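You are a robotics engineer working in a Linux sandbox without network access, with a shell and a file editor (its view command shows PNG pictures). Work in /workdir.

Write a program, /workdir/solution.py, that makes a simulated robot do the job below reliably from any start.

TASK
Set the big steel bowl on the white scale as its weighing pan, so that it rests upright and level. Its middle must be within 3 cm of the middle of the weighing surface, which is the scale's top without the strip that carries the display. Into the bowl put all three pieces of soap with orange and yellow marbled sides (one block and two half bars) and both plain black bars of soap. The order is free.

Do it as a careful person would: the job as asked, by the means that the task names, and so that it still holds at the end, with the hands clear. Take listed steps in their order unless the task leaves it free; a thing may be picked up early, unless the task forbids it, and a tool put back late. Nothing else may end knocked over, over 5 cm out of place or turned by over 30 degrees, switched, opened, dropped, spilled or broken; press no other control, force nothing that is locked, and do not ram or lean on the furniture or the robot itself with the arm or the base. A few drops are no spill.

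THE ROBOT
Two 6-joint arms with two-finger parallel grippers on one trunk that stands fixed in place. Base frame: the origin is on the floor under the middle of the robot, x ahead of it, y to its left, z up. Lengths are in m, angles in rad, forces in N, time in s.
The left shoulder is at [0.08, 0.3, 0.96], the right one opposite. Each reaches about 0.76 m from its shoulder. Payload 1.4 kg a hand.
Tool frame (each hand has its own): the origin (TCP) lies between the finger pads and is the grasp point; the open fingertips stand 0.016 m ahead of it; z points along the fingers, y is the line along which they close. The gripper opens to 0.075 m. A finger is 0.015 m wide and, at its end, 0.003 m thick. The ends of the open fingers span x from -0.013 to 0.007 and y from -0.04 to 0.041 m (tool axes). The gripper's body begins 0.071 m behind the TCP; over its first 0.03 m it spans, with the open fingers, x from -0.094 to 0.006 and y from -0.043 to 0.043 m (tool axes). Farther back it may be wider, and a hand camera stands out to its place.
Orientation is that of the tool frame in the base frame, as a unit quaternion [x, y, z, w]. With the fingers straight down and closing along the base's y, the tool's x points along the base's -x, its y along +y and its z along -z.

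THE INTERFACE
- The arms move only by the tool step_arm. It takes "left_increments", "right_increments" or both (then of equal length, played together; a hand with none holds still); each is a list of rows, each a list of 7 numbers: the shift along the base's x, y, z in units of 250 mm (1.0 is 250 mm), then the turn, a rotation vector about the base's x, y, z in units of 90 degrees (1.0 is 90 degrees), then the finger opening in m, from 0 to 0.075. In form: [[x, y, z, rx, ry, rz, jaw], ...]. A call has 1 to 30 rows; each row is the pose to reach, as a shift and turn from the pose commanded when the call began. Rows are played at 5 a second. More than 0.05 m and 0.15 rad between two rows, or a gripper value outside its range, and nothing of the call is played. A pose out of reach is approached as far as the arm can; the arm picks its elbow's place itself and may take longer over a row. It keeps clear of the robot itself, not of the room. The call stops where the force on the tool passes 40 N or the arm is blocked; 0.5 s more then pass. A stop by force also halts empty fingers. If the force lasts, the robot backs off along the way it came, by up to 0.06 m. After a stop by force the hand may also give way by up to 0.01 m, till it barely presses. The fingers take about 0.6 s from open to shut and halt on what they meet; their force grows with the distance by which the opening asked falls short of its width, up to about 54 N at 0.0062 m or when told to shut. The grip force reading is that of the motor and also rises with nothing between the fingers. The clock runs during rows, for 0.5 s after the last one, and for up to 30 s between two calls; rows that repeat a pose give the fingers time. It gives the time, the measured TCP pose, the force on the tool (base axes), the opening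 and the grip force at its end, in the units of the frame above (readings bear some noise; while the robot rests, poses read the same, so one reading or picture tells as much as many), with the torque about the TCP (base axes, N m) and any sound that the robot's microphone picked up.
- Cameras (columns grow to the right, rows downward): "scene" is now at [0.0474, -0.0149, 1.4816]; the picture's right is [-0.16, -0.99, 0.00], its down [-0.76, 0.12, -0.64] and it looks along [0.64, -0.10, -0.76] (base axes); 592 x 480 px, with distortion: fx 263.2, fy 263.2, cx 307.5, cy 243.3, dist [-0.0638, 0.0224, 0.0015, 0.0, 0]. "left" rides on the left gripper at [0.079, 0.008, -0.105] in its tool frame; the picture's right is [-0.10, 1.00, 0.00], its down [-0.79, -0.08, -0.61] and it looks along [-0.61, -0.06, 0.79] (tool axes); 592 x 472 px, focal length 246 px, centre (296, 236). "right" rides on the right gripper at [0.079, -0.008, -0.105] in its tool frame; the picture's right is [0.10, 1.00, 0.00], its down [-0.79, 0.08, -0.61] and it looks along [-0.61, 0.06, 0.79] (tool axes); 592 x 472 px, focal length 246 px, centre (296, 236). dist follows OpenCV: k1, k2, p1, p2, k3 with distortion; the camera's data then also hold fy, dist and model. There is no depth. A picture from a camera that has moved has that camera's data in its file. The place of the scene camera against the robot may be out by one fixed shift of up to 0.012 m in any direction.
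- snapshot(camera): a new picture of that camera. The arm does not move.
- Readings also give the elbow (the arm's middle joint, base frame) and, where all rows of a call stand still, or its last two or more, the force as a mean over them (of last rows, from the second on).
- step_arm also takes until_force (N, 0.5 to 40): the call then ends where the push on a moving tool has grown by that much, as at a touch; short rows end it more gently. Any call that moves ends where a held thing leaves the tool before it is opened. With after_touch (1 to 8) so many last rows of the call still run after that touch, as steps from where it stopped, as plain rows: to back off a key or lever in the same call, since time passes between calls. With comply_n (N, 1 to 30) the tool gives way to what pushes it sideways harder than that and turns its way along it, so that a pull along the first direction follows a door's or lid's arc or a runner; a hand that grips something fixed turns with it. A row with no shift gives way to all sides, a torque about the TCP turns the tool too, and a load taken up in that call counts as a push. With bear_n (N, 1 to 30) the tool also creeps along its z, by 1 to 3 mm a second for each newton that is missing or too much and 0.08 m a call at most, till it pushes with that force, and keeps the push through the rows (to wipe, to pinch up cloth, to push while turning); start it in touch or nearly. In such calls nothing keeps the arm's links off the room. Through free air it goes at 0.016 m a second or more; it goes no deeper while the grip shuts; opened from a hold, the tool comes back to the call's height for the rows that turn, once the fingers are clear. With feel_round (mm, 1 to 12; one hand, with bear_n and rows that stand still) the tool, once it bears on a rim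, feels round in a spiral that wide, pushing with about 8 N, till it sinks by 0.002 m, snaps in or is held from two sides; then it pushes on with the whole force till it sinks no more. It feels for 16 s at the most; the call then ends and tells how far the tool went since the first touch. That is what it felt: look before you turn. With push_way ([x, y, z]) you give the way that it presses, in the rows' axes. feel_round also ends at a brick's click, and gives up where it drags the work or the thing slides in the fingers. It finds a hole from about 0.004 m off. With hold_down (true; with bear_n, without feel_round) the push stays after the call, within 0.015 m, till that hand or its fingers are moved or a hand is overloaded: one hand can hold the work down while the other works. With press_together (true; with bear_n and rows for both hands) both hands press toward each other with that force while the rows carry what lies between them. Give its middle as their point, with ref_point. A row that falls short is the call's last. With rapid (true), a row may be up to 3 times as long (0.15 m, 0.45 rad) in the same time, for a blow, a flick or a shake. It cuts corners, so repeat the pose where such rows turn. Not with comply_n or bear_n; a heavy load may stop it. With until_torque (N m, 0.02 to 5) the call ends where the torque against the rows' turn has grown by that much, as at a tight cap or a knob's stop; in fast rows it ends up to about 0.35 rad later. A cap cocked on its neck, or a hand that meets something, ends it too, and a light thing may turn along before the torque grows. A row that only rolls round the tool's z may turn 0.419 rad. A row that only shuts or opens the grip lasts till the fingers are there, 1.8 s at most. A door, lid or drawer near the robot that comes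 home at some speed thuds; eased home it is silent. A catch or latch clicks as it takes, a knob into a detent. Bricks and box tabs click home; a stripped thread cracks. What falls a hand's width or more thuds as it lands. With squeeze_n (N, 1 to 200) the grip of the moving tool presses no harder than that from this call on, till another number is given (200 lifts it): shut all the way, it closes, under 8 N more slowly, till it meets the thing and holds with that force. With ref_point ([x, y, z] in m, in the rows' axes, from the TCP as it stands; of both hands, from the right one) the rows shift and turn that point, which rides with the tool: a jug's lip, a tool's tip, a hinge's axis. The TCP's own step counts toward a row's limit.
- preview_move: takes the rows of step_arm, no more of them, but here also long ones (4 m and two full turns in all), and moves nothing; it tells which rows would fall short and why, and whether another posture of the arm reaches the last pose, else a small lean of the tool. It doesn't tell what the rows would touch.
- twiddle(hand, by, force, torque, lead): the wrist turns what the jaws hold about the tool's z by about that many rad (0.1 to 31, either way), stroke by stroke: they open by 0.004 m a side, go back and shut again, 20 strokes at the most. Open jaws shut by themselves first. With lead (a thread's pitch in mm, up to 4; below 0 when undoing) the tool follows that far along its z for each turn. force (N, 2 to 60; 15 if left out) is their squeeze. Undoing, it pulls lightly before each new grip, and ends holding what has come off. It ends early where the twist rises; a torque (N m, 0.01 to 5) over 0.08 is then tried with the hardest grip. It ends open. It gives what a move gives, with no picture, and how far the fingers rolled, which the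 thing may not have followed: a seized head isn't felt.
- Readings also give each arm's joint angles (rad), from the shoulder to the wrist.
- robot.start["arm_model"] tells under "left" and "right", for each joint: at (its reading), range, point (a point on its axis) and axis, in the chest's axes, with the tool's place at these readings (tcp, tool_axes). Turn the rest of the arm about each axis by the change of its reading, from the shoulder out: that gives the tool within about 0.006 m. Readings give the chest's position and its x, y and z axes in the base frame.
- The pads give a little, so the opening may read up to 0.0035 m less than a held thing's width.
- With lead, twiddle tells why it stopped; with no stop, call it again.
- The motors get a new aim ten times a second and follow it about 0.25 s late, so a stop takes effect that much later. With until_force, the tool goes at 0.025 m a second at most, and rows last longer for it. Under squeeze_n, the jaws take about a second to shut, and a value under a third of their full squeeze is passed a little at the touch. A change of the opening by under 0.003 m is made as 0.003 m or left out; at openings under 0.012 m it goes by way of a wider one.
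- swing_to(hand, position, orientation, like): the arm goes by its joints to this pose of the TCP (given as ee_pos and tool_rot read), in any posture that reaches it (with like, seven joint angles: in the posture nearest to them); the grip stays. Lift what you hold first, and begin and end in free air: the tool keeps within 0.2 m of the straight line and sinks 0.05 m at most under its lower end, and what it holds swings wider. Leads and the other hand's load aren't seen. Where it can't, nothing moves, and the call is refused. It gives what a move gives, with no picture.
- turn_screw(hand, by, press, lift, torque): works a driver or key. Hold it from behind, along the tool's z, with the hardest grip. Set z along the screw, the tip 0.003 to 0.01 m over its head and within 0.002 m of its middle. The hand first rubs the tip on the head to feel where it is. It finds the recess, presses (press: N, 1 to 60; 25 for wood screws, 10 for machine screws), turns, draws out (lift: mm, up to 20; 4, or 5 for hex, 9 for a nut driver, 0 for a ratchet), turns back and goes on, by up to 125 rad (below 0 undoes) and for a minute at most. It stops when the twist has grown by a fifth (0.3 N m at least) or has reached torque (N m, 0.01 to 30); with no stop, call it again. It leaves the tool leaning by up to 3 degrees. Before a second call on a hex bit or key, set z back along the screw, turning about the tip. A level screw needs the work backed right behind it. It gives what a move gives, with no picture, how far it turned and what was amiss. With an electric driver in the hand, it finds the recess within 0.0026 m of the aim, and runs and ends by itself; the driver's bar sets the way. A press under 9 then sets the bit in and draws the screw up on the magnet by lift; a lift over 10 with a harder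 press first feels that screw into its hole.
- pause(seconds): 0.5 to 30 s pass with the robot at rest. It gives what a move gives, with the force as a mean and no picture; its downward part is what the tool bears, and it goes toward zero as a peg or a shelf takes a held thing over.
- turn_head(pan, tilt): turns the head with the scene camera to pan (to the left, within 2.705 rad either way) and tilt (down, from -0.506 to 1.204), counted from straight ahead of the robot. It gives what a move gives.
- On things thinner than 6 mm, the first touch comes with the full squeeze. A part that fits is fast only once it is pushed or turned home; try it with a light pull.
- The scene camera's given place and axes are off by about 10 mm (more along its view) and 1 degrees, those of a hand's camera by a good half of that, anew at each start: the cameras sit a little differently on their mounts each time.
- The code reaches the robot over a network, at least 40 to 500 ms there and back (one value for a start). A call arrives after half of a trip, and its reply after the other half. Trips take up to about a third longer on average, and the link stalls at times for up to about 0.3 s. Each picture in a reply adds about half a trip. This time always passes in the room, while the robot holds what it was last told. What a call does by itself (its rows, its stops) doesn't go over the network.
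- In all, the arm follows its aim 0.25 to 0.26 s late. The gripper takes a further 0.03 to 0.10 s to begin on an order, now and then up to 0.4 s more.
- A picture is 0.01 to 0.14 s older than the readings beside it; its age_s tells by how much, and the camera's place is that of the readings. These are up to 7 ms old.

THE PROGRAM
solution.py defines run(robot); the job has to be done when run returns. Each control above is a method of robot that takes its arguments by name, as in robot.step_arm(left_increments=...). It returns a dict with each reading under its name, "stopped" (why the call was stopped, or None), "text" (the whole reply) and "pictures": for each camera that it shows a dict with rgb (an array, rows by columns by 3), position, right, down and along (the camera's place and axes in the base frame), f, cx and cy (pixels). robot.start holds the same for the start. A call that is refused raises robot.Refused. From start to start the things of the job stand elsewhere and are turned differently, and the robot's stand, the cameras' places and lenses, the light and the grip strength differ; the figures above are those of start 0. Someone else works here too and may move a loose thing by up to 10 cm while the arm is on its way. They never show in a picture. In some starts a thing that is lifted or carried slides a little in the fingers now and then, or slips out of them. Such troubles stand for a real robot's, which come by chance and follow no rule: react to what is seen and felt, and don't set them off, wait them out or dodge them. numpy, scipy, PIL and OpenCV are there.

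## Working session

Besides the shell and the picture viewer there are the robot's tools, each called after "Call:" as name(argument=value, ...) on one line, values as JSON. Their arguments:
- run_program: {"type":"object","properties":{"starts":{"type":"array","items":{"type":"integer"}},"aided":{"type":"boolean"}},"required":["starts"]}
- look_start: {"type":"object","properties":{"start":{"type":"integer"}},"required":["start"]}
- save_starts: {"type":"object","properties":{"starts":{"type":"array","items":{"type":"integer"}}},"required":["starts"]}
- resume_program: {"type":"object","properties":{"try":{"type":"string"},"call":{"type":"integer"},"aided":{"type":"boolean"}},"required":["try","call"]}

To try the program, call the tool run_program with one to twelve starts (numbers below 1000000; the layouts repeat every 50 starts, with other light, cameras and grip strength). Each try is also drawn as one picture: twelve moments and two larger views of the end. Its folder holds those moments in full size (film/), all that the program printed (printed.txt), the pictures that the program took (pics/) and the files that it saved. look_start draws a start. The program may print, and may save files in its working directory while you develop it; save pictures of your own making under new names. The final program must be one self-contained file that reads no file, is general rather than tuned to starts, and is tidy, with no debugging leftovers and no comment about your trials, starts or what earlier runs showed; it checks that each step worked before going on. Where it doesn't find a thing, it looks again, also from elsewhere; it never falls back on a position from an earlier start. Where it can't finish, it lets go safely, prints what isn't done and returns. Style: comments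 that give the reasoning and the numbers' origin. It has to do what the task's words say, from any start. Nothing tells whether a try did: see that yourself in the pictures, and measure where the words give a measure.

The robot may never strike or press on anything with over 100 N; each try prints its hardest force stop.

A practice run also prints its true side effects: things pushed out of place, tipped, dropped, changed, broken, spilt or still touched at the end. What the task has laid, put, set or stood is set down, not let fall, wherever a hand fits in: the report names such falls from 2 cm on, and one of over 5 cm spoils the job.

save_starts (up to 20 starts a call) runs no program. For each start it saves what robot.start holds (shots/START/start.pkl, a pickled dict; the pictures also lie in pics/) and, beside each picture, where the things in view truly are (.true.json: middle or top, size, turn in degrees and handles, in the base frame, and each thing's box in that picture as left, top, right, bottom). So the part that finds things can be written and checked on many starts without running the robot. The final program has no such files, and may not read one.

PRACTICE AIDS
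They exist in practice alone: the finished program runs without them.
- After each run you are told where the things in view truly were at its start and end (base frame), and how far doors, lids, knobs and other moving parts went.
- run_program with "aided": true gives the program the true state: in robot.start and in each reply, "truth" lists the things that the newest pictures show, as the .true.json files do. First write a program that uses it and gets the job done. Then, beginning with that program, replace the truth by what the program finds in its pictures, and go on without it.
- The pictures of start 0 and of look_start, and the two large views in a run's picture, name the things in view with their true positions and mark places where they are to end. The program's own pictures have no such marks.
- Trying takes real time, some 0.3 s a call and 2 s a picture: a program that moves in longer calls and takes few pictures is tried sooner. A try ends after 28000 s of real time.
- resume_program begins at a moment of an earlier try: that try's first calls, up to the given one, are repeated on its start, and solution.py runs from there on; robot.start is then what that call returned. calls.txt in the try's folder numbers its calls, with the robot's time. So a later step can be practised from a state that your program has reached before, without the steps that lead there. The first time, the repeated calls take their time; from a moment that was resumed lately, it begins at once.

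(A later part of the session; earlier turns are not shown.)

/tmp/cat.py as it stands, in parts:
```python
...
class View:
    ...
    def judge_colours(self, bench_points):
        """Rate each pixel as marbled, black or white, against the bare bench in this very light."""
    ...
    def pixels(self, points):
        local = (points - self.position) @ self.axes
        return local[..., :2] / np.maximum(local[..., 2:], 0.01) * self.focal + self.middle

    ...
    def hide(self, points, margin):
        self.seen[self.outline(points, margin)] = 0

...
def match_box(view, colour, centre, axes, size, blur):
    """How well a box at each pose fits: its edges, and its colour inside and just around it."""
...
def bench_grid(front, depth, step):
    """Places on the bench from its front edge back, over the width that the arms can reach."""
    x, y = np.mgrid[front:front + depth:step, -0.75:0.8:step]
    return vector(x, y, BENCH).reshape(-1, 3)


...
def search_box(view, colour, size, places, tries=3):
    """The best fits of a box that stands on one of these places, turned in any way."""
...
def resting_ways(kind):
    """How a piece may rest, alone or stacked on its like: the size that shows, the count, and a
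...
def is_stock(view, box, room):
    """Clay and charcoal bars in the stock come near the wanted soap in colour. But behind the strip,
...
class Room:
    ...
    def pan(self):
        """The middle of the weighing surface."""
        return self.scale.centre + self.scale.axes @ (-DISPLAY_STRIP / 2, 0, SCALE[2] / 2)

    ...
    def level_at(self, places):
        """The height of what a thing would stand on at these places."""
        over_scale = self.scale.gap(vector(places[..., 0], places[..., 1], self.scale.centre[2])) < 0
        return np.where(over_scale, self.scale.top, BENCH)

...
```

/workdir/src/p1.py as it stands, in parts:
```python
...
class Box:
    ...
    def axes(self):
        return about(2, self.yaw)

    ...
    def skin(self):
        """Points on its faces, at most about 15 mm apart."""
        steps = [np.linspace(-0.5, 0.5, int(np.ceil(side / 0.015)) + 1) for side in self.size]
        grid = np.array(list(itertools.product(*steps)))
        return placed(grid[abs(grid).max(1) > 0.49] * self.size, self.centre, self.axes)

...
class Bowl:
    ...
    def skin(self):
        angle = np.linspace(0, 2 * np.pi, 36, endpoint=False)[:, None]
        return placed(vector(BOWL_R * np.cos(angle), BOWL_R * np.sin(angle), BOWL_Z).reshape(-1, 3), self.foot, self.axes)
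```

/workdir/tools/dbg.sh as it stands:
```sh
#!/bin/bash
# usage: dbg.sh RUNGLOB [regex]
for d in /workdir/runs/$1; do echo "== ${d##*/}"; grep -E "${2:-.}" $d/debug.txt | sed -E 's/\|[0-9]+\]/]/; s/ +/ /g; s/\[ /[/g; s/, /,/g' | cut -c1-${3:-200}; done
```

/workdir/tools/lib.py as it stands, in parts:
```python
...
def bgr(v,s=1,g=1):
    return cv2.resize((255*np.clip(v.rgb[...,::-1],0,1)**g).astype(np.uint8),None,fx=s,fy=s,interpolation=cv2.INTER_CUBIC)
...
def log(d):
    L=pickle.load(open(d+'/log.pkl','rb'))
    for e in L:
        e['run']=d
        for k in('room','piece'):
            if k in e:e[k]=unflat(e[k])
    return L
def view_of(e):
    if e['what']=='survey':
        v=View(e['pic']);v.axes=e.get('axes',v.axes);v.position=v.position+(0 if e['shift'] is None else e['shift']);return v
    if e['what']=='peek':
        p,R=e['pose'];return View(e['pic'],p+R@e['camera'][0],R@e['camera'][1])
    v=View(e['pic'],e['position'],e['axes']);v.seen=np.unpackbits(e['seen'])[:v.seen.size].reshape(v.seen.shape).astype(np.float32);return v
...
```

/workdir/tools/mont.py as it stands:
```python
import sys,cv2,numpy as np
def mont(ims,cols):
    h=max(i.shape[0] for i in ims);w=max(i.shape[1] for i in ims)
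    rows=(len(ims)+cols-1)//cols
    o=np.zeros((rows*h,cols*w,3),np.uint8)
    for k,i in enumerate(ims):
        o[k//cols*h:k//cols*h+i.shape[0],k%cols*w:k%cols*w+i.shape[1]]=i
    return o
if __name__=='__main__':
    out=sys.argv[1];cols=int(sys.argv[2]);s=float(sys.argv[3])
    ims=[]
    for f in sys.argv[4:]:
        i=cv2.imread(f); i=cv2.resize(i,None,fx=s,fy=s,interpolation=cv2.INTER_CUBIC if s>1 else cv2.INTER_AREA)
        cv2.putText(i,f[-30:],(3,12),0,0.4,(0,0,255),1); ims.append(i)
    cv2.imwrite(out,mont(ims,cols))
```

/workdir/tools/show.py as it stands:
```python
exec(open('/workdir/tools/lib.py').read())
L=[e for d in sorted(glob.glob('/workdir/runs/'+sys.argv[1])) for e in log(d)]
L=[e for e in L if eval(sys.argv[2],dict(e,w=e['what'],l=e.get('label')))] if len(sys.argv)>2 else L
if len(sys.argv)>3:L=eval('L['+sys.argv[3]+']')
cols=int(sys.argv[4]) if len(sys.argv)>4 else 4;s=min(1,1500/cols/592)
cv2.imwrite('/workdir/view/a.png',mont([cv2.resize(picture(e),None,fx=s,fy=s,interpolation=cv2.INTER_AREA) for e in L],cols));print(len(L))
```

```bash
cd /workdir && tools/dbg.sh 018_start34 . 230 | tail -n +14
```

```text
[59] peek released ('ste',[599,-125,940],-67.0,0)
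[63] SURVEY pile 0 bowl [-12 4 0] lack[-22,142,874]89/27 lack[-22,142,900]89/27 half[-65,289,879]71/37 half[-65,289,916]71/37 ed b[-70,446,904]159/88
[63] truth steb[599,-125,940](-67,0) kit [612,-130,878](90,None) marh[546,160,916](-90,0) marh[545,159,879](-90,0) marb[538,314,904](-138,0) tarr[590,17,900](-90,0) tarr[586,11,873](-90,0)
[63] GRIP marbled block rel [-2 1 30] p[530 318 934] head -20 tilt 40 bank 0 w 35 back [-0.382 0.142 0.913] cost 0.081
[66] piece 0.83[8 -4 3]-2 0.83[33 -15 -10]2 err [-6 5 2] [0.6 -1.8 -0.5]
[69] piece 0.87[1 1 4]3 err [-9 5 0] [0.7 -1.8 -0.5]
[73] piece 0.80[-3 0 0]-2 err [-7 5 1] [0.7 -2. -0.6]
[77] took 35
[78] peek took ('mar',[539,314,905],-138.0,0)
[80] move miss [2 2 5] lead [5 1 16] slack 80
[80] LAY p[14 32 92] head -77 tilt 55 bank 37 mid [32 32 68] back [-0.377 0.385 0.842] cost 0.086
[83] bowl 0.47[5 8 4]0 err [-9 -3 2] [-0.4 -1.8 -0.5]
[85] bowl 0.48[2 3 1]1 err [-11 -6 1] [-0.2 -1.8 -0.6]
[98] feel 10 lags 0 0 1 -1 0 1 4 6 9 10 side [7 -5 6] above plan 6 range 8
[99] peek release ('mar',[42,28,74],161.0,38) believed [38 30 79] bowl ([599,-120,940],-73.0,0)
[101] peek released ('mar',[11,-13,24],139.0,90)
[106] SURVEY pile 1 bowl [-11 9 0] lack[-21,147,874]91/27 lack[-21,147,900]91/27 half[-65,290,879]71/37 half[-65,290,916]71/37
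[106] GRIP marbled half bar rel [-8 -24 5] p[530 137 920] head 62 tilt 41 bank -11 w 22 back [-0.339 -0.28 0.898] cost 0.106
[109] piece 0.72[-4 -10 -4]0 err [-10 3 1] [0.2 -0.6 -0.8]
[111] piece 0.74[2 4 -3]2 err [-10 3 0] [0.5 -0.2 -0.8]
[115] piece 0.73[1 7 -2]1 err [-10 0 1] [0.6 -0.1 -0.7]
[122] took 22
[123] peek took ('mar',[550,158,918],-95.0,11)
[124] move miss [0 -3 5] lead [1 -2 1] slack 5
[124] LAY p[-27 34 83] head -42 tilt 49 bank 2 mid [-4 20 79] back [-0.378 0.32 0.869] cost 0.083
[128] bowl 0.45[-1 1 3]2 err [-6 0 0] [0.7 -1.5 -0.4]
[147] feel 10 lags 2 -4 -1 -2 -1 -2 -3 -2 -1 1 0 -1 3 6 9 side [3 -2 2] above plan -17 range 23
[148] peek release ('mar',[4,7,66],157.0,8) believed [6 12 66] bowl ([599,-120,940],-73.0,0)
[150] peek released ('mar',[-19,25,50],-137.0,88)
[156] SURVEY pile 2 bowl [-12 9 0] lack[-23,143,874]89/27 lack[-23,143,900]89/27 half[-65,290,878]71/37
[156] GRIP marbled half bar rel [-8 -24 5] p[529 137 883] head 67 tilt 41 bank -10 w 22 back [-0.284 -0.29 0.914] cost 0.100
[159] piece 0.89[1 -2 -3]0 0.53[8 6 0]-7 err [-10 3 0] [0.7 -0.1 -0.6]
[161] piece 0.83[0 2 -1]0 err [-10 2 -1] [0.7 0.1 -0.6]
[164] piece 0.70[1 3 0]0 err [-10 1 -1] [0.8 0.1 -0.6]
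[172] took 21
[173] peek took ('mar',[549,159,881],-94.0,9)
[175] move miss [-1 0 7] lead [0 -2 10] slack 9
[175] LAY p[-48 -6 84] head -29 tilt 51 bank -9 mid [-24 -17 83] back [-0.396 0.293 0.87 ] cost 0.088
[176] !! stopped in row 7 (left hand): the held thing left the tool; the commanded pose is now the measured one ['stopped in row 7 (left hand): the held thing left the tool; the commanded pose is now the measured one']
[176] SETBACK the load slipped out of the fingers ['transfer','lay','travel','play'] [[498,85,987],[253,-502,1106]]
[180] SURVEY pile 2 bowl [-11 8 0] lack[-22,144,874]88/27 lack[-22,144,900]88/27 half[0,456,878]84/37
[180] truth steb[599,-120,940](-73,0) kit [612,-130,878](90,None) marh[580,-95,928](-137,88) marh[510,100,879](-113,0) marb[610,-133,902](139,90) tarr[590,17,900](-90,0) tarr[586,11,873](-90,0)
[180] GRIP marbled half bar rel [-2 -25 5] p[600 302 883] head 70 tilt 41 bank -7 w 22 back [-0.237 -0.349 0.907] cost 0.138
[183] piece 0.51[-7 10 2]-12 0.40[0 8 2]-13 err [-4 -9 -2] [0.8 0.1 -0.9]
[183] GRIP marbled half bar rel [-8 -24 4] p[595 303 883] head 72 tilt 40 bank -5 w 22 back [-0.198 -0.364 0.91 ] cost 0.123
[185] piece 0.53[3 -2 7]4 err [-9 -13 -4] [0.8 0.2 -1.3]
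[186] move miss [10 -1 5] lead [1 2 -7] slack -29
[187] piece 0.57[-5 1 2]-5 err [-5 -15 -5] [0.6 0.2 -1.3]
[192] move miss [-7 2 -16] lead [-29 18 -38] slack 18
[192] SETBACK something is in the hand's way ['transfer','pick','approach'] [[595,289,929],[253,-502,1106]]
[196] SURVEY pile 2 bowl [-15 9 0] lack[-26,143,874]89/27 lack[-26,143,900]89/27 half[-104,232,878]49/37
[196] truth steb[599,-120,940](-73,0) kit [612,-130,878](90,None) marh[580,-95,928](-137,88) marh[510,100,879](-113,0) marb[610,-133,902](139,90) tarr[590,17,900](-90,0) tarr[586,11,873](-90,0)
[196] GRIP black bar rel [0 25 8] p[576 39 908] head -79 tilt 51 bank 0 w 58 back [-0.103 0.522 0.847] cost 0.135
[199] piece 0.65[7 -7 -5]0 err [-9 -16 -4] [0.3 -1.9 -0.9]
[201] piece 0.56[2 -10 -5]-2 err [-10 -14 -1] [0.1 -2.2 -0.8]
[203] piece 0.63[2 -10 -1]1 err [-12 -10 -1] [-0.1 -2.1 -0.6]
[206] took 60
[207] peek took ('tar',[595,18,901],-82.0,0)
[209] !! stopped in row 1 (left hand): the held thing left the tool; the commanded pose is now the measured one ['stopped in row 1 (left hand): the held thing left the tool; the commanded pose is now the measured one']
[209] SETBACK the load slipped out of the fingers ['transfer','pick','move','play'] [[567,71,953],[253,-502,1106]]
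[214] SURVEY pile 2 bowl [-21 10 0] lack[-36,130,874]88/27 half[-110,233,878]49/37 lack[-30,209,874]112/27
[214] truth steb[599,-120,940](-73,0) kit [612,-130,878](90,None) marh[580,-95,928](-137,88) marh[510,101,879](-111,0) marb[610,-133,902](139,90) tarr[576,77,892](-79,24) tarr[586,11,873](-90,0)
[214] CARRY [-100.3 -100.3 41.3]
[219] bowl 0.52[6 1 2]-2 err [-26 3 4] [-2.2 -1.7 -3.4]
[221] bowl 0.52[5 0 -5]2 err [-30 4 6] [-2.3 -1.4 -3.2]
[223] bowl 0.53[-1 0 0]2 err [-29 4 5] [-2.2 -1.1 -3. ]
[228] took 16
[229] peek took ('ste',[600,-118,941],-74.0,1)
[243] feel 15 lags 4 2 0 0 5 8 13 16 side [8 3 0]
[247] station True [-13 0 0] goal [-14 0 0] [('steel mixing b',[609,-125,942],-73.0,2)]
[248] peek release ('ste',[609,-125,942],-73.0,2)
[250] peek released ('ste',[609,-123,940],-73.0,0)
[254] SURVEY pile 2 bowl [-6 6 0] lack[-30,129,874]88/27 half[-105,232,878]49/37 lack[-25,209,874]112/27
[254] GRIP black bar rel [1 25 10] p[573 26 883] head -86 tilt 52 bank 4 w 58 back [-0.104 0.451 0.887] cost 0.332
[258] piece 0.52[2 9 7]14 0.43[15 23 -11]14 err [-14 -10 -3] [-0.1 -2. -0.6]
[258] GRIP black bar rel [-5 21 13] p[568 22 886] head -79 tilt 52 bank 0 w 58 back [-0.078 0.394 0.916] cost 0.188
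[260] piece 0.60[-1 30 10]2 err [-14 -9 -2] [-0.1 -2.1 -0.5]
[260] SETBACK the black bar is not where it was seen ['transfer','pick','sight_piece','accept'] [[563,49,982],[252,-501,1105]]
[264] SURVEY pile 2 bowl [-4 5 0] lack[-28,128,874]88/27 half[-103,232,878]49/37 lack[-22,208,874]112/27
[264] truth steb[609,-123,940](-73,0) kit [612,-130,878](90,None) marh[585,-99,928](-129,90) marh[510,101,879](-111,0) marb[620,-135,902](139,90) tarr[576,77,892](-79,24) tarr[586,11,873](-90,0)
[264] GRIP marbled half bar rel [-17 -19 5] p[483 84 883] head 49 tilt 36 bank -1 w 22 back [-0.279 -0.298 0.913] cost 0.106
[267] piece 0.72[-7 -14 -2]0 0.42[-1 -20 -3]-1 err [-9 4 -3] [0.1 -0.2 -0.8]
[269] piece 0.76[1 2 -3]0 err [-8 5 -2] [0.3 -0. -0.7]
[273] piece 0.76[2 4 -2]0 err [-9 3 -2] [0.4 -0. -0.8]
[277] took 21
[278] peek took ('mar',[510,101,879],-111.0,0)
[279] LAY p[-45 -5 88] head -29 tilt 54 bank -9 mid [-22 -18 91] back [-0.402 0.303 0.864] cost 0.099
[282] bowl 0.42[2 4 0]-1 err [-8 -1 1] [0.7 -1.5 -0.4]
[297] feel 11 lags 2 1 -2 -2 2 -2 0 -2 1 3 7 11 side [7 -5 5] above plan -6 range 14
[298] peek release ('mar',[-11,-33,72],171.0,18) believed [-15 -23 90] bowl ([609,-123,940],-73.0,0)
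[300] peek released ('mar',[-19,28,51],-137.0,88)
[302] move miss [-2 -1 5] lead [-3 1 13] slack 16
[306] SURVEY pile 3 bowl [-3 6 0] lack[-28,129,874]88/27 lack[-24,213,874]108/27
[306] GRIP black bar rel [1 25 12] p[575 25 885] head -83 tilt 51 bank 2 w 58 back [-0.089 0.457 0.885] cost 0.324
[310] piece 0.41[-13 -6 1]4 0.32[18 23 -8]10 err [4 3 -2] [0.2 -2.1 -0.5]
[314] piece 0.29[11 -14 18]3 err [3 3 -1] [0. -2.2 -0.5]
[314] SETBACK the black bar is not where it was seen ['transfer','pick','sight_piece','accept'] [[565,52,939],[252,-501,1105]]
[319] SURVEY pile 3 bowl [1 6 0] lack[-24,129,874]87/27 lack[-20,214,874]108/27
[319] truth steb[609,-123,940](-73,0) kit [612,-130,878](90,None) marh[588,-97,928](-139,88) marh[604,-164,943](169,9) marb[621,-136,902](140,90) tarr[576,77,892](-79,24) tarr[586,11,873](-90,0)
[319] GRIP black bar rel [1 26 12] p[580 26 886] head -84 tilt 51 bank 1 w 58 back [-0.068 0.436 0.898] cost 0.322
[322] piece 0.53[2 45 17]5 0.32[-14 31 -18]5 err [1 -23 -7] [-0. -2. -0.6]
[325] piece 0.40[2 15 19]0 err [-3 -25 -20] [0.1 -1.7 -0.5]
[329] piece 0.42[-3 -6 9]-4 err [0 -20 -28] [0.2 -1.3 -0.4]
[333] took 61
[334] peek took ('tar',[586,11,873],-90.0,0)
[335] !! stopped in row 7 (left hand): the held thing left the tool; the commanded pose is now the measured one ['stopped in row 7 (left hand): the held thing left the tool; the commanded pose is now the measured one']
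[335] SETBACK the load slipped out of the fingers ['transfer','pick','move','play'] [[571,49,933],[252,-501,1105]]
[339] SURVEY pile 3 bowl [0 6 0] lack[-24,130,874]90/27 lack[-33,222,874]109/27
[339] truth steb[609,-123,940](-73,0) kit [612,-130,878](90,None) marh[588,-97,928](-139,88) marh[604,-164,943](169,9) marb[621,-136,902](140,90) tarr[564,88,889](-80,22) tarr[586,11,873](-90,0)
[339] GRIP black bar rel [0 27 12] p[578 29 886] head -79 tilt 48 bank 1 w 58 back [-0.106 0.426 0.898] cost 0.167
[343] piece 0.56[-7 24 -3]7 0.34[2 30 5]4 err [10 -49 -25] [0. -1.7 -0.4]
[343] GRIP black bar rel [-4 26 13] p[575 28 886] head -80 tilt 48 bank -0 w 58 back [-0.071 0.4 0.914] cost 0.139
[345] piece 0.60[-3 10 -6]-3 err [13 -59 -20] [-0.2 -2.2 -0.6]
[347] piece 0.61[4 -1 -3]5 err [9 -60 -18] [-0.4 -2.2 -0.6]
[351] piece 0.57[-4 0 7]-10 err [11 -57 -24] [-0.3 -2. -0.5]
[356] took 59
[357] peek took ('tar',[586,10,873],-89.0,0)
[360] move miss [16 -4 7] lead [1 -2 17] slack -30
[360] LAY p[-39 -12 107] head -39 tilt 50 bank 11 mid [-19 -26 92] back [-0.503 0.273 0.82 ] cost 0.096
[364] bowl 0.15[-18 16 1]1 err [15 -60 -21] [0.6 -1.2 -0.6]
[364] SETBACK the bowl is not where it was seen ['transfer','lay','sight_bowl','accept'] [[521,-112,1053],[252,-501,1105]]
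[367] peek release ('tar',[-23,133,-5],-89.0,0) believed [-27 131 3] bowl ([609,-123,940],-73.0,0)
[369] peek released ('tar',[-23,133,-5],-89.0,0)
[374] SURVEY pile 3 bowl [-9 6 0] lack[-34,133,874]92/27 lack[-43,224,874]101/27
[374] truth steb[609,-123,940](-73,0) kit [612,-130,878](90,None) marh[588,-97,928](-139,88) marh[604,-164,943](169,9) marb[621,-136,902](140,90) tarr[563,92,888](-87,20) tarr[586,10,873](-89,0)
[374] GRIP black bar rel [-1 27 13] p[568 32 886] head -83 tilt 48 bank 0 w 58 back [-0.051 0.385 0.921] cost 0.135
[378] piece 0.63[8 6 -5]0 0.31[-12 -8 -2]-6 err [7 -66 -20] [-0.4 -2.3 -0.7]
[380] piece 0.64[0 1 -3]-1 err [6 -67 -18] [-0.5 -2.4 -0.6]
[382] piece 0.57[0 3 5]-5 err [5 -67 -22] [-0.5 -2.2 -0.7]
[389] took 59
[390] peek took ('tar',[586,10,873],-89.0,0)
[393] move miss [22 -6 15] lead [1 -4 18] slack -30
[393] LAY p[-45 -31 84] head -17 tilt 52 bank -16 mid [-21 -43 73] back [-0.291 0.175 0.94 ] cost 0.080
[396] bowl 0.15[2 11 8]1 err [6 -69 -20] [0.5 -1.5 -1. ]
[396] SETBACK the bowl is not where it was seen ['transfer','lay','sight_bowl','accept'] [[521,-137,1055],[252,-501,1105]]
[399] peek release ('tar',[-23,133,-5],-89.0,0) believed [-37 140 -12] bowl ([609,-123,940],-73.0,0)
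[401] peek released ('tar',[-23,133,-5],-89.0,0)
[406] SURVEY pile 3 bowl [-3 6 0] lack[-28,141,874]90/27 lack[-61,240,874]91/27
[406] truth steb[609,-123,940](-73,0) kit [612,-130,878](90,None) marh[588,-97,928](-139,88) marh[604,-164,943](169,9) marb[621,-136,902](140,90) tarr[551,111,875](-88,1) tarr[586,10,873](-89,0)
[406] GRIP black bar rel [0 30 12] p[574 43 886] head -81 tilt 41 bank 2 w 58 back [-0.111 0.456 0.883] cost 0.142
[410] piece 0.37[9 -19 -2]1 0.35[-1 7 -9]6 err [6 -70 -21] [-0.3 -2.2 -1.4]
[410] SETBACK the black bar is not where it was seen ['transfer','pick','sight_piece','accept'] [[567,74,970],[252,-501,1105]]
[414] SURVEY pile 3 bowl [-10 7 0] lack[-36,142,874]90/27 lack[-68,240,874]91/27
[414] truth steb[609,-123,940](-73,0) kit [612,-130,878](90,None) marh[588,-97,928](-139,88) marh[604,-164,943](169,9) marb[621,-136,902](140,90) tarr[551,111,875](-88,1) tarr[586,10,873](-89,0)
[414] GRIP black bar rel [0 30 13] p[566 43 886] head -83 tilt 42 bank 2 w 58 back [-0.078 0.338 0.938] cost 0.126
[418] piece 0.40[10 -27 -4]-2 0.40[4 19 -7]0 err [5 -71 -22] [-0.4 -2. -1.6]
[418] SETBACK the black bar is not where it was seen ['transfer','pick','sight_piece','accept'] [[561,65,974],[252,-501,1105]]
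[423] SURVEY pile 3 bowl [-3 7 0] lack[-27,142,874]91/27 lack[-60,241,874]91/27
[423] truth steb[609,-123,940](-73,0) kit [612,-130,878](90,None) marh[588,-97,928](-139,88) marh[604,-164,943](169,9) marb[621,-136,902](140,90) tarr[551,111,875](-88,1) tarr[586,10,873](-89,0)
[423] GRIP black bar rel [-1 30 12] p[575 44 886] head -80 tilt 41 bank 3 w 58 back [-0.1 0.333 0.938] cost 0.140
[427] piece 0.37[10 -42 -9]3 0.39[-5 19 -6]0 err [5 -72 -22] [-0.4 -2.1 -1.8]
[427] SETBACK the black bar is not where it was seen ['transfer','pick','sight_piece','accept'] [[570,65,975],[252,-501,1105]]
[429] END cpu 157
```

View /workdir/runs/018_start34/film.png

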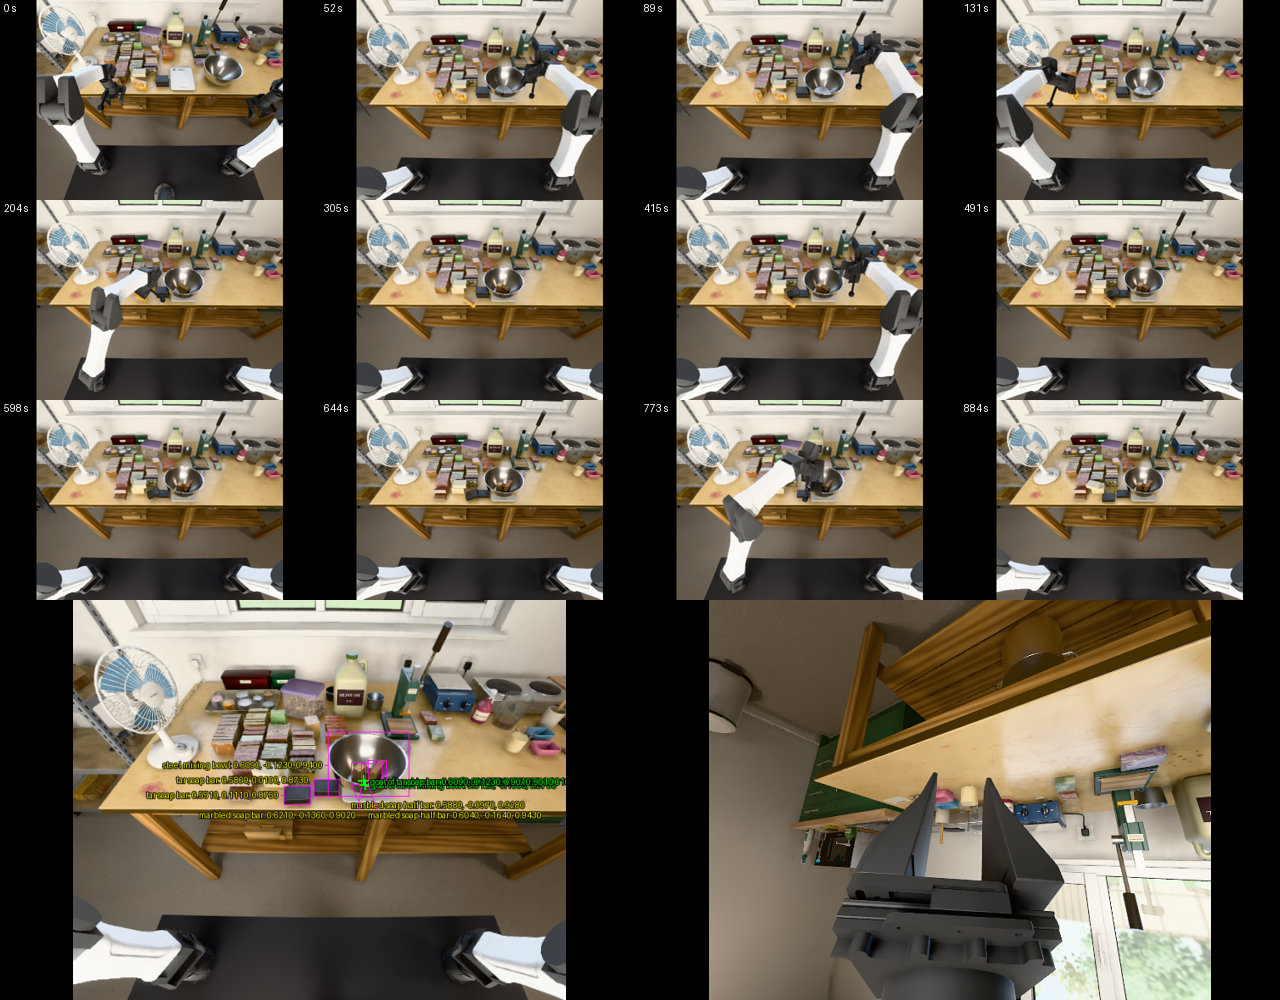

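```bash
cd /workdir && python tools/show.py 018_start34 "call in (63,180,183,187,196,203,214,258,260)" : 3
```

```text
9
```

View /workdir/view/a.png

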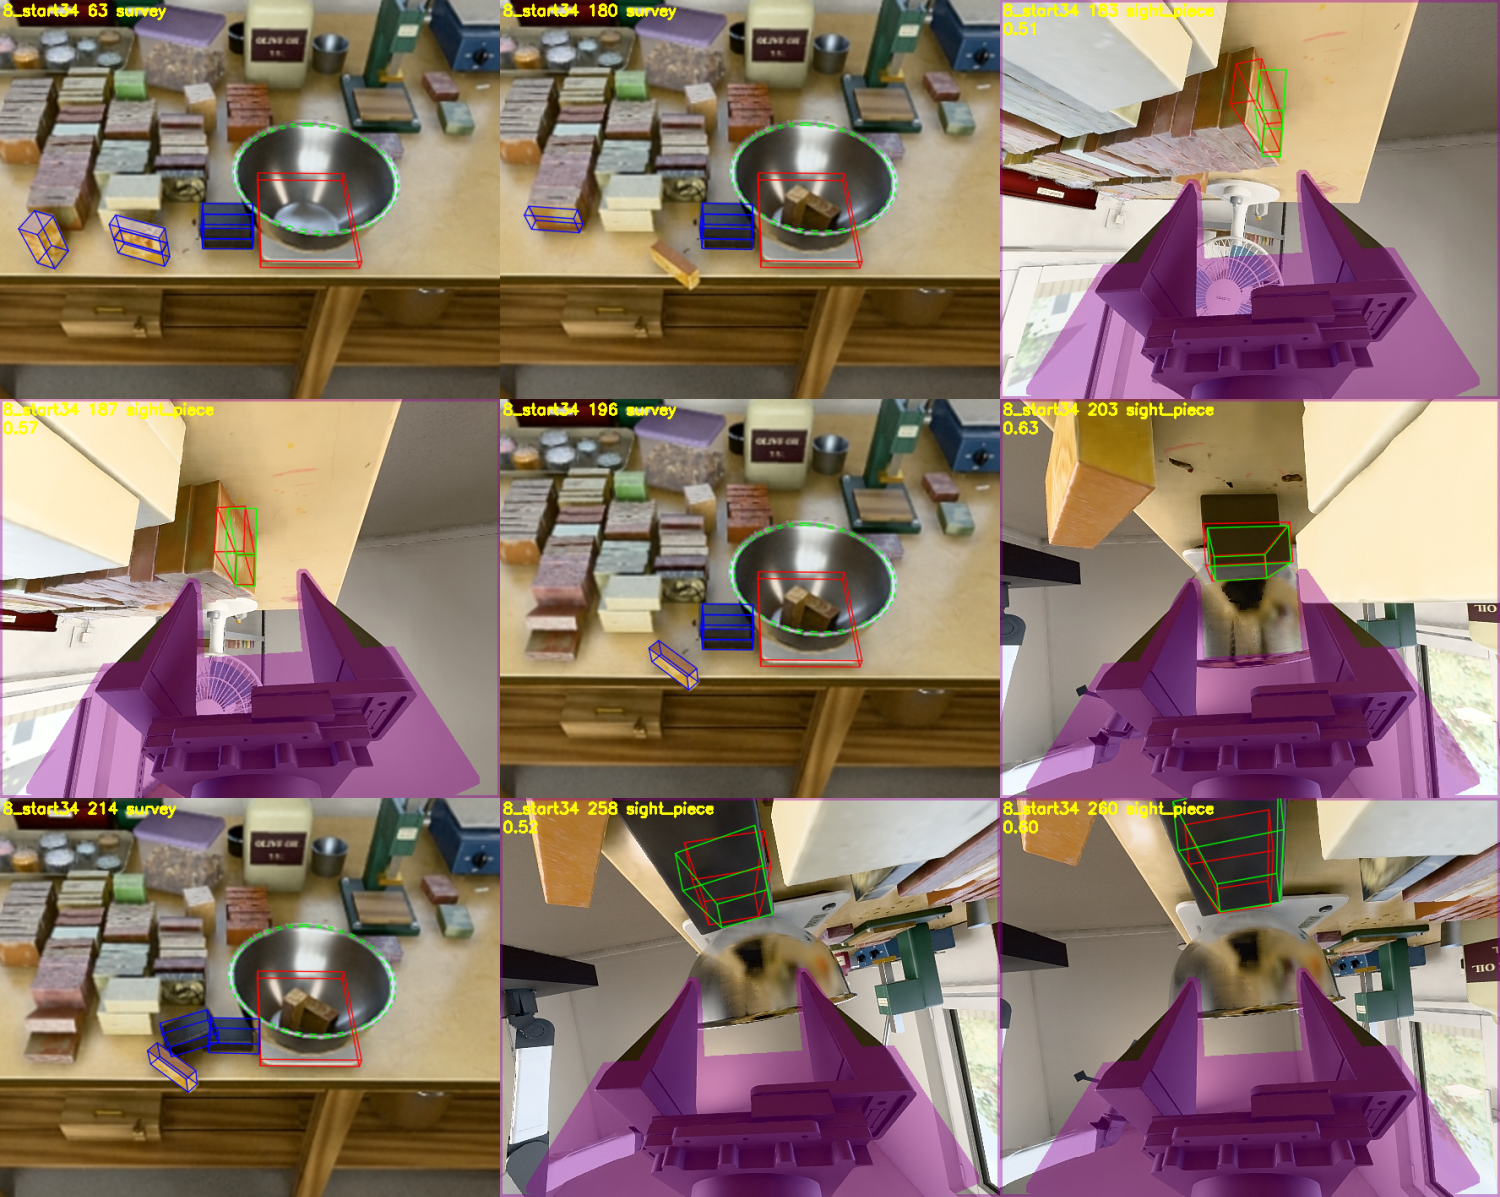

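```bash
cd /workdir && cat > /tmp/a1.py <<'E'
exec(open('/workdir/tools/lib.py').read())
L=log('/workdir/runs/018_start34');S={e['call']:e for e in L if e['what']=='survey'}
for c in (180,196):
    e=S[c];r=e['room'];v=view_of(e);v.judge_colours(bench_grid(r.front+.02,.06,.02));v.hide(r.bowl.skin(),2)
    f=view_of(S[63]);f.judge_colours(bench_grid(r.front+.02,.06,.02));r.first_view=f
    places=bench_grid(r.front+.005,.26,.006);places[:,2]=r.level_at(places)
    print(c,'front',r.front-r.pan[0])
    for size,count,disc in resting_ways('marbled half bar')[1:3]:
        for b,s in search_box(v,'marbled',np.array(size),places,5):
            print(size,(1000*(b.centre-r.pan*[1,1,0])).astype(int),int(np.degrees(b.yaw)%180),'%.2f'%s,np.ravel(match_box(v,'marbled',b.centre[None],b.axes[None],b.size,0)),np.ravel(match_box(f,'marbled',b.centre[None],b.axes[None],b.size,0)),is_stock(v,b,r))
    if c==180:
        im=np.hstack([bgr(v,4)[700:1050,650:1300]]+[cv2.cvtColor(cv2.resize((255*v.colours[k]).astype(np.uint8),None,fx=4,fy=4),cv2.COLOR_GRAY2BGR)[700:1050,650:1300] for k in('marbled',)])
        p=(v.pixels(r.pan+[-.05,.3,0])*4).astype(int);cut=lambda a:a[p[1]-150:p[1]+150,p[0]-250:p[0]+250]
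        cv2.imwrite('view/a.png',np.hstack([cut(bgr(v,4))]+[cut(cv2.cvtColor(cv2.resize((255*v.colours[k]).astype(np.uint8),None,fx=4,fy=4),cv2.COLOR_GRAY2BGR)) for k in('marbled','crust')]))
import collections
D=collections.defaultdict(list)
for d in glob.glob('runs/018_start*'):
    for e in log(d):
        if e['what']=='sight_piece' and not('34' in d and e['call']>175):D[e['piece'].kind].append(round(max(f[1] for f in e['fits']),2))
for k in D:print(k,sorted(D[k]))
E
python /tmp/a1.py | sed 's/np.float64//g'
```

```text
180 front -0.11449647003622687
(0.089, 0.022, 0.037) [  0 455 878] 84 0.63 [0.293 0.679 0.   ] [0.144 0.292 0.177] False
(0.089, 0.022, 0.037) [-100  230  878] 48 0.57 [0.345 0.502 0.046] [0.007 0.26  0.186] False
(0.089, 0.022, 0.037) [ 30 486 878] 17 0.44 [0.117 0.734 0.094] [0.026 0.359 0.212] False
(0.089, 0.022, 0.037) [-84  39 896] 90 0.49 [0.488 0.    0.   ] [0.324 0.    0.   ] False
(0.089, 0.022, 0.037) [  1 481 878] 88 0.41 [0.178 0.525 0.055] [0.122 0.275 0.279] False
(0.089, 0.037, 0.022) [  8 457 871] 96 0.57 [0.308 0.525 0.002] [0.155 0.301 0.227] False
(0.089, 0.037, 0.022) [ 16 481 871] 32 0.55 [0.222 0.713 0.049] [0.076 0.566 0.206] True
(0.089, 0.037, 0.022) [ -6 468 871] 32 0.53 [0.252 0.603 0.044] [0.135 0.668 0.258] True
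(0.089, 0.037, 0.022) [-103  228  871] 44 0.40 [0.189 0.478 0.049] [0.011 0.196 0.153] False
(0.089, 0.037, 0.022) [-76  39 889] 90 0.46 [0.462 0.    0.   ] [0.301 0.    0.   ] False
196 front -0.11449647003622687
(0.089, 0.022, 0.037) [-104  231  878] 49 0.57 [0.345 0.496 0.047] [0.001 0.262 0.187] False
(0.089, 0.022, 0.037) [-87  41 896] 90 0.49 [0.492 0.    0.   ] [0.245 0.    0.   ] False
(0.089, 0.022, 0.037) [-87 -15 896] 90 0.47 [0.471 0.    0.   ] [0.237 0.    0.   ] False
(0.089, 0.022, 0.037) [-87   2 896] 90 0.46 [0.462 0.    0.   ] [0.243 0.    0.   ] False
(0.089, 0.022, 0.037) [170 562 878] 168 0.39 [0.116 0.642 0.09 ] [0.121 0.601 0.083] True
(0.089, 0.037, 0.022) [-106  230  871] 47 0.40 [0.181 0.484 0.053] [0.014 0.227 0.132] False
(0.089, 0.037, 0.022) [-80  41 889] 90 0.46 [0.461 0.    0.   ] [0.252 0.    0.   ] False
(0.089, 0.037, 0.022) [-80   3 889] 90 0.46 [0.46 0.   0.  ] [0.189 0.    0.   ] False
(0.089, 0.037, 0.022) [-80   6 889] 90 0.45 [0.453 0.    0.   ] [0.187 0.    0.   ] False
(0.089, 0.037, 0.022) [-68  67 889] 0 0.34 [0.343 0.    0.   ] [0.255 0.    0.   ] False
marbled block [(0.62), (0.69), (0.78), (0.8), (0.81), (0.82), (0.83), (0.85), (0.87), (0.94), (0.94)]
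marbled half bar [(0.43), (0.7), (0.72), (0.73), (0.74), (0.74), (0.75), (0.76), (0.77), (0.77), (0.78), (0.83), (0.88), (0.89), (0.92), (0.93), (0.93), (0.93), (0.94), (0.99)]
black bar [(0.48), (0.52), (0.56), (0.57), (0.63), (0.66), (0.67), (0.67), (0.71), (0.79), (0.85), (0.88)]
```

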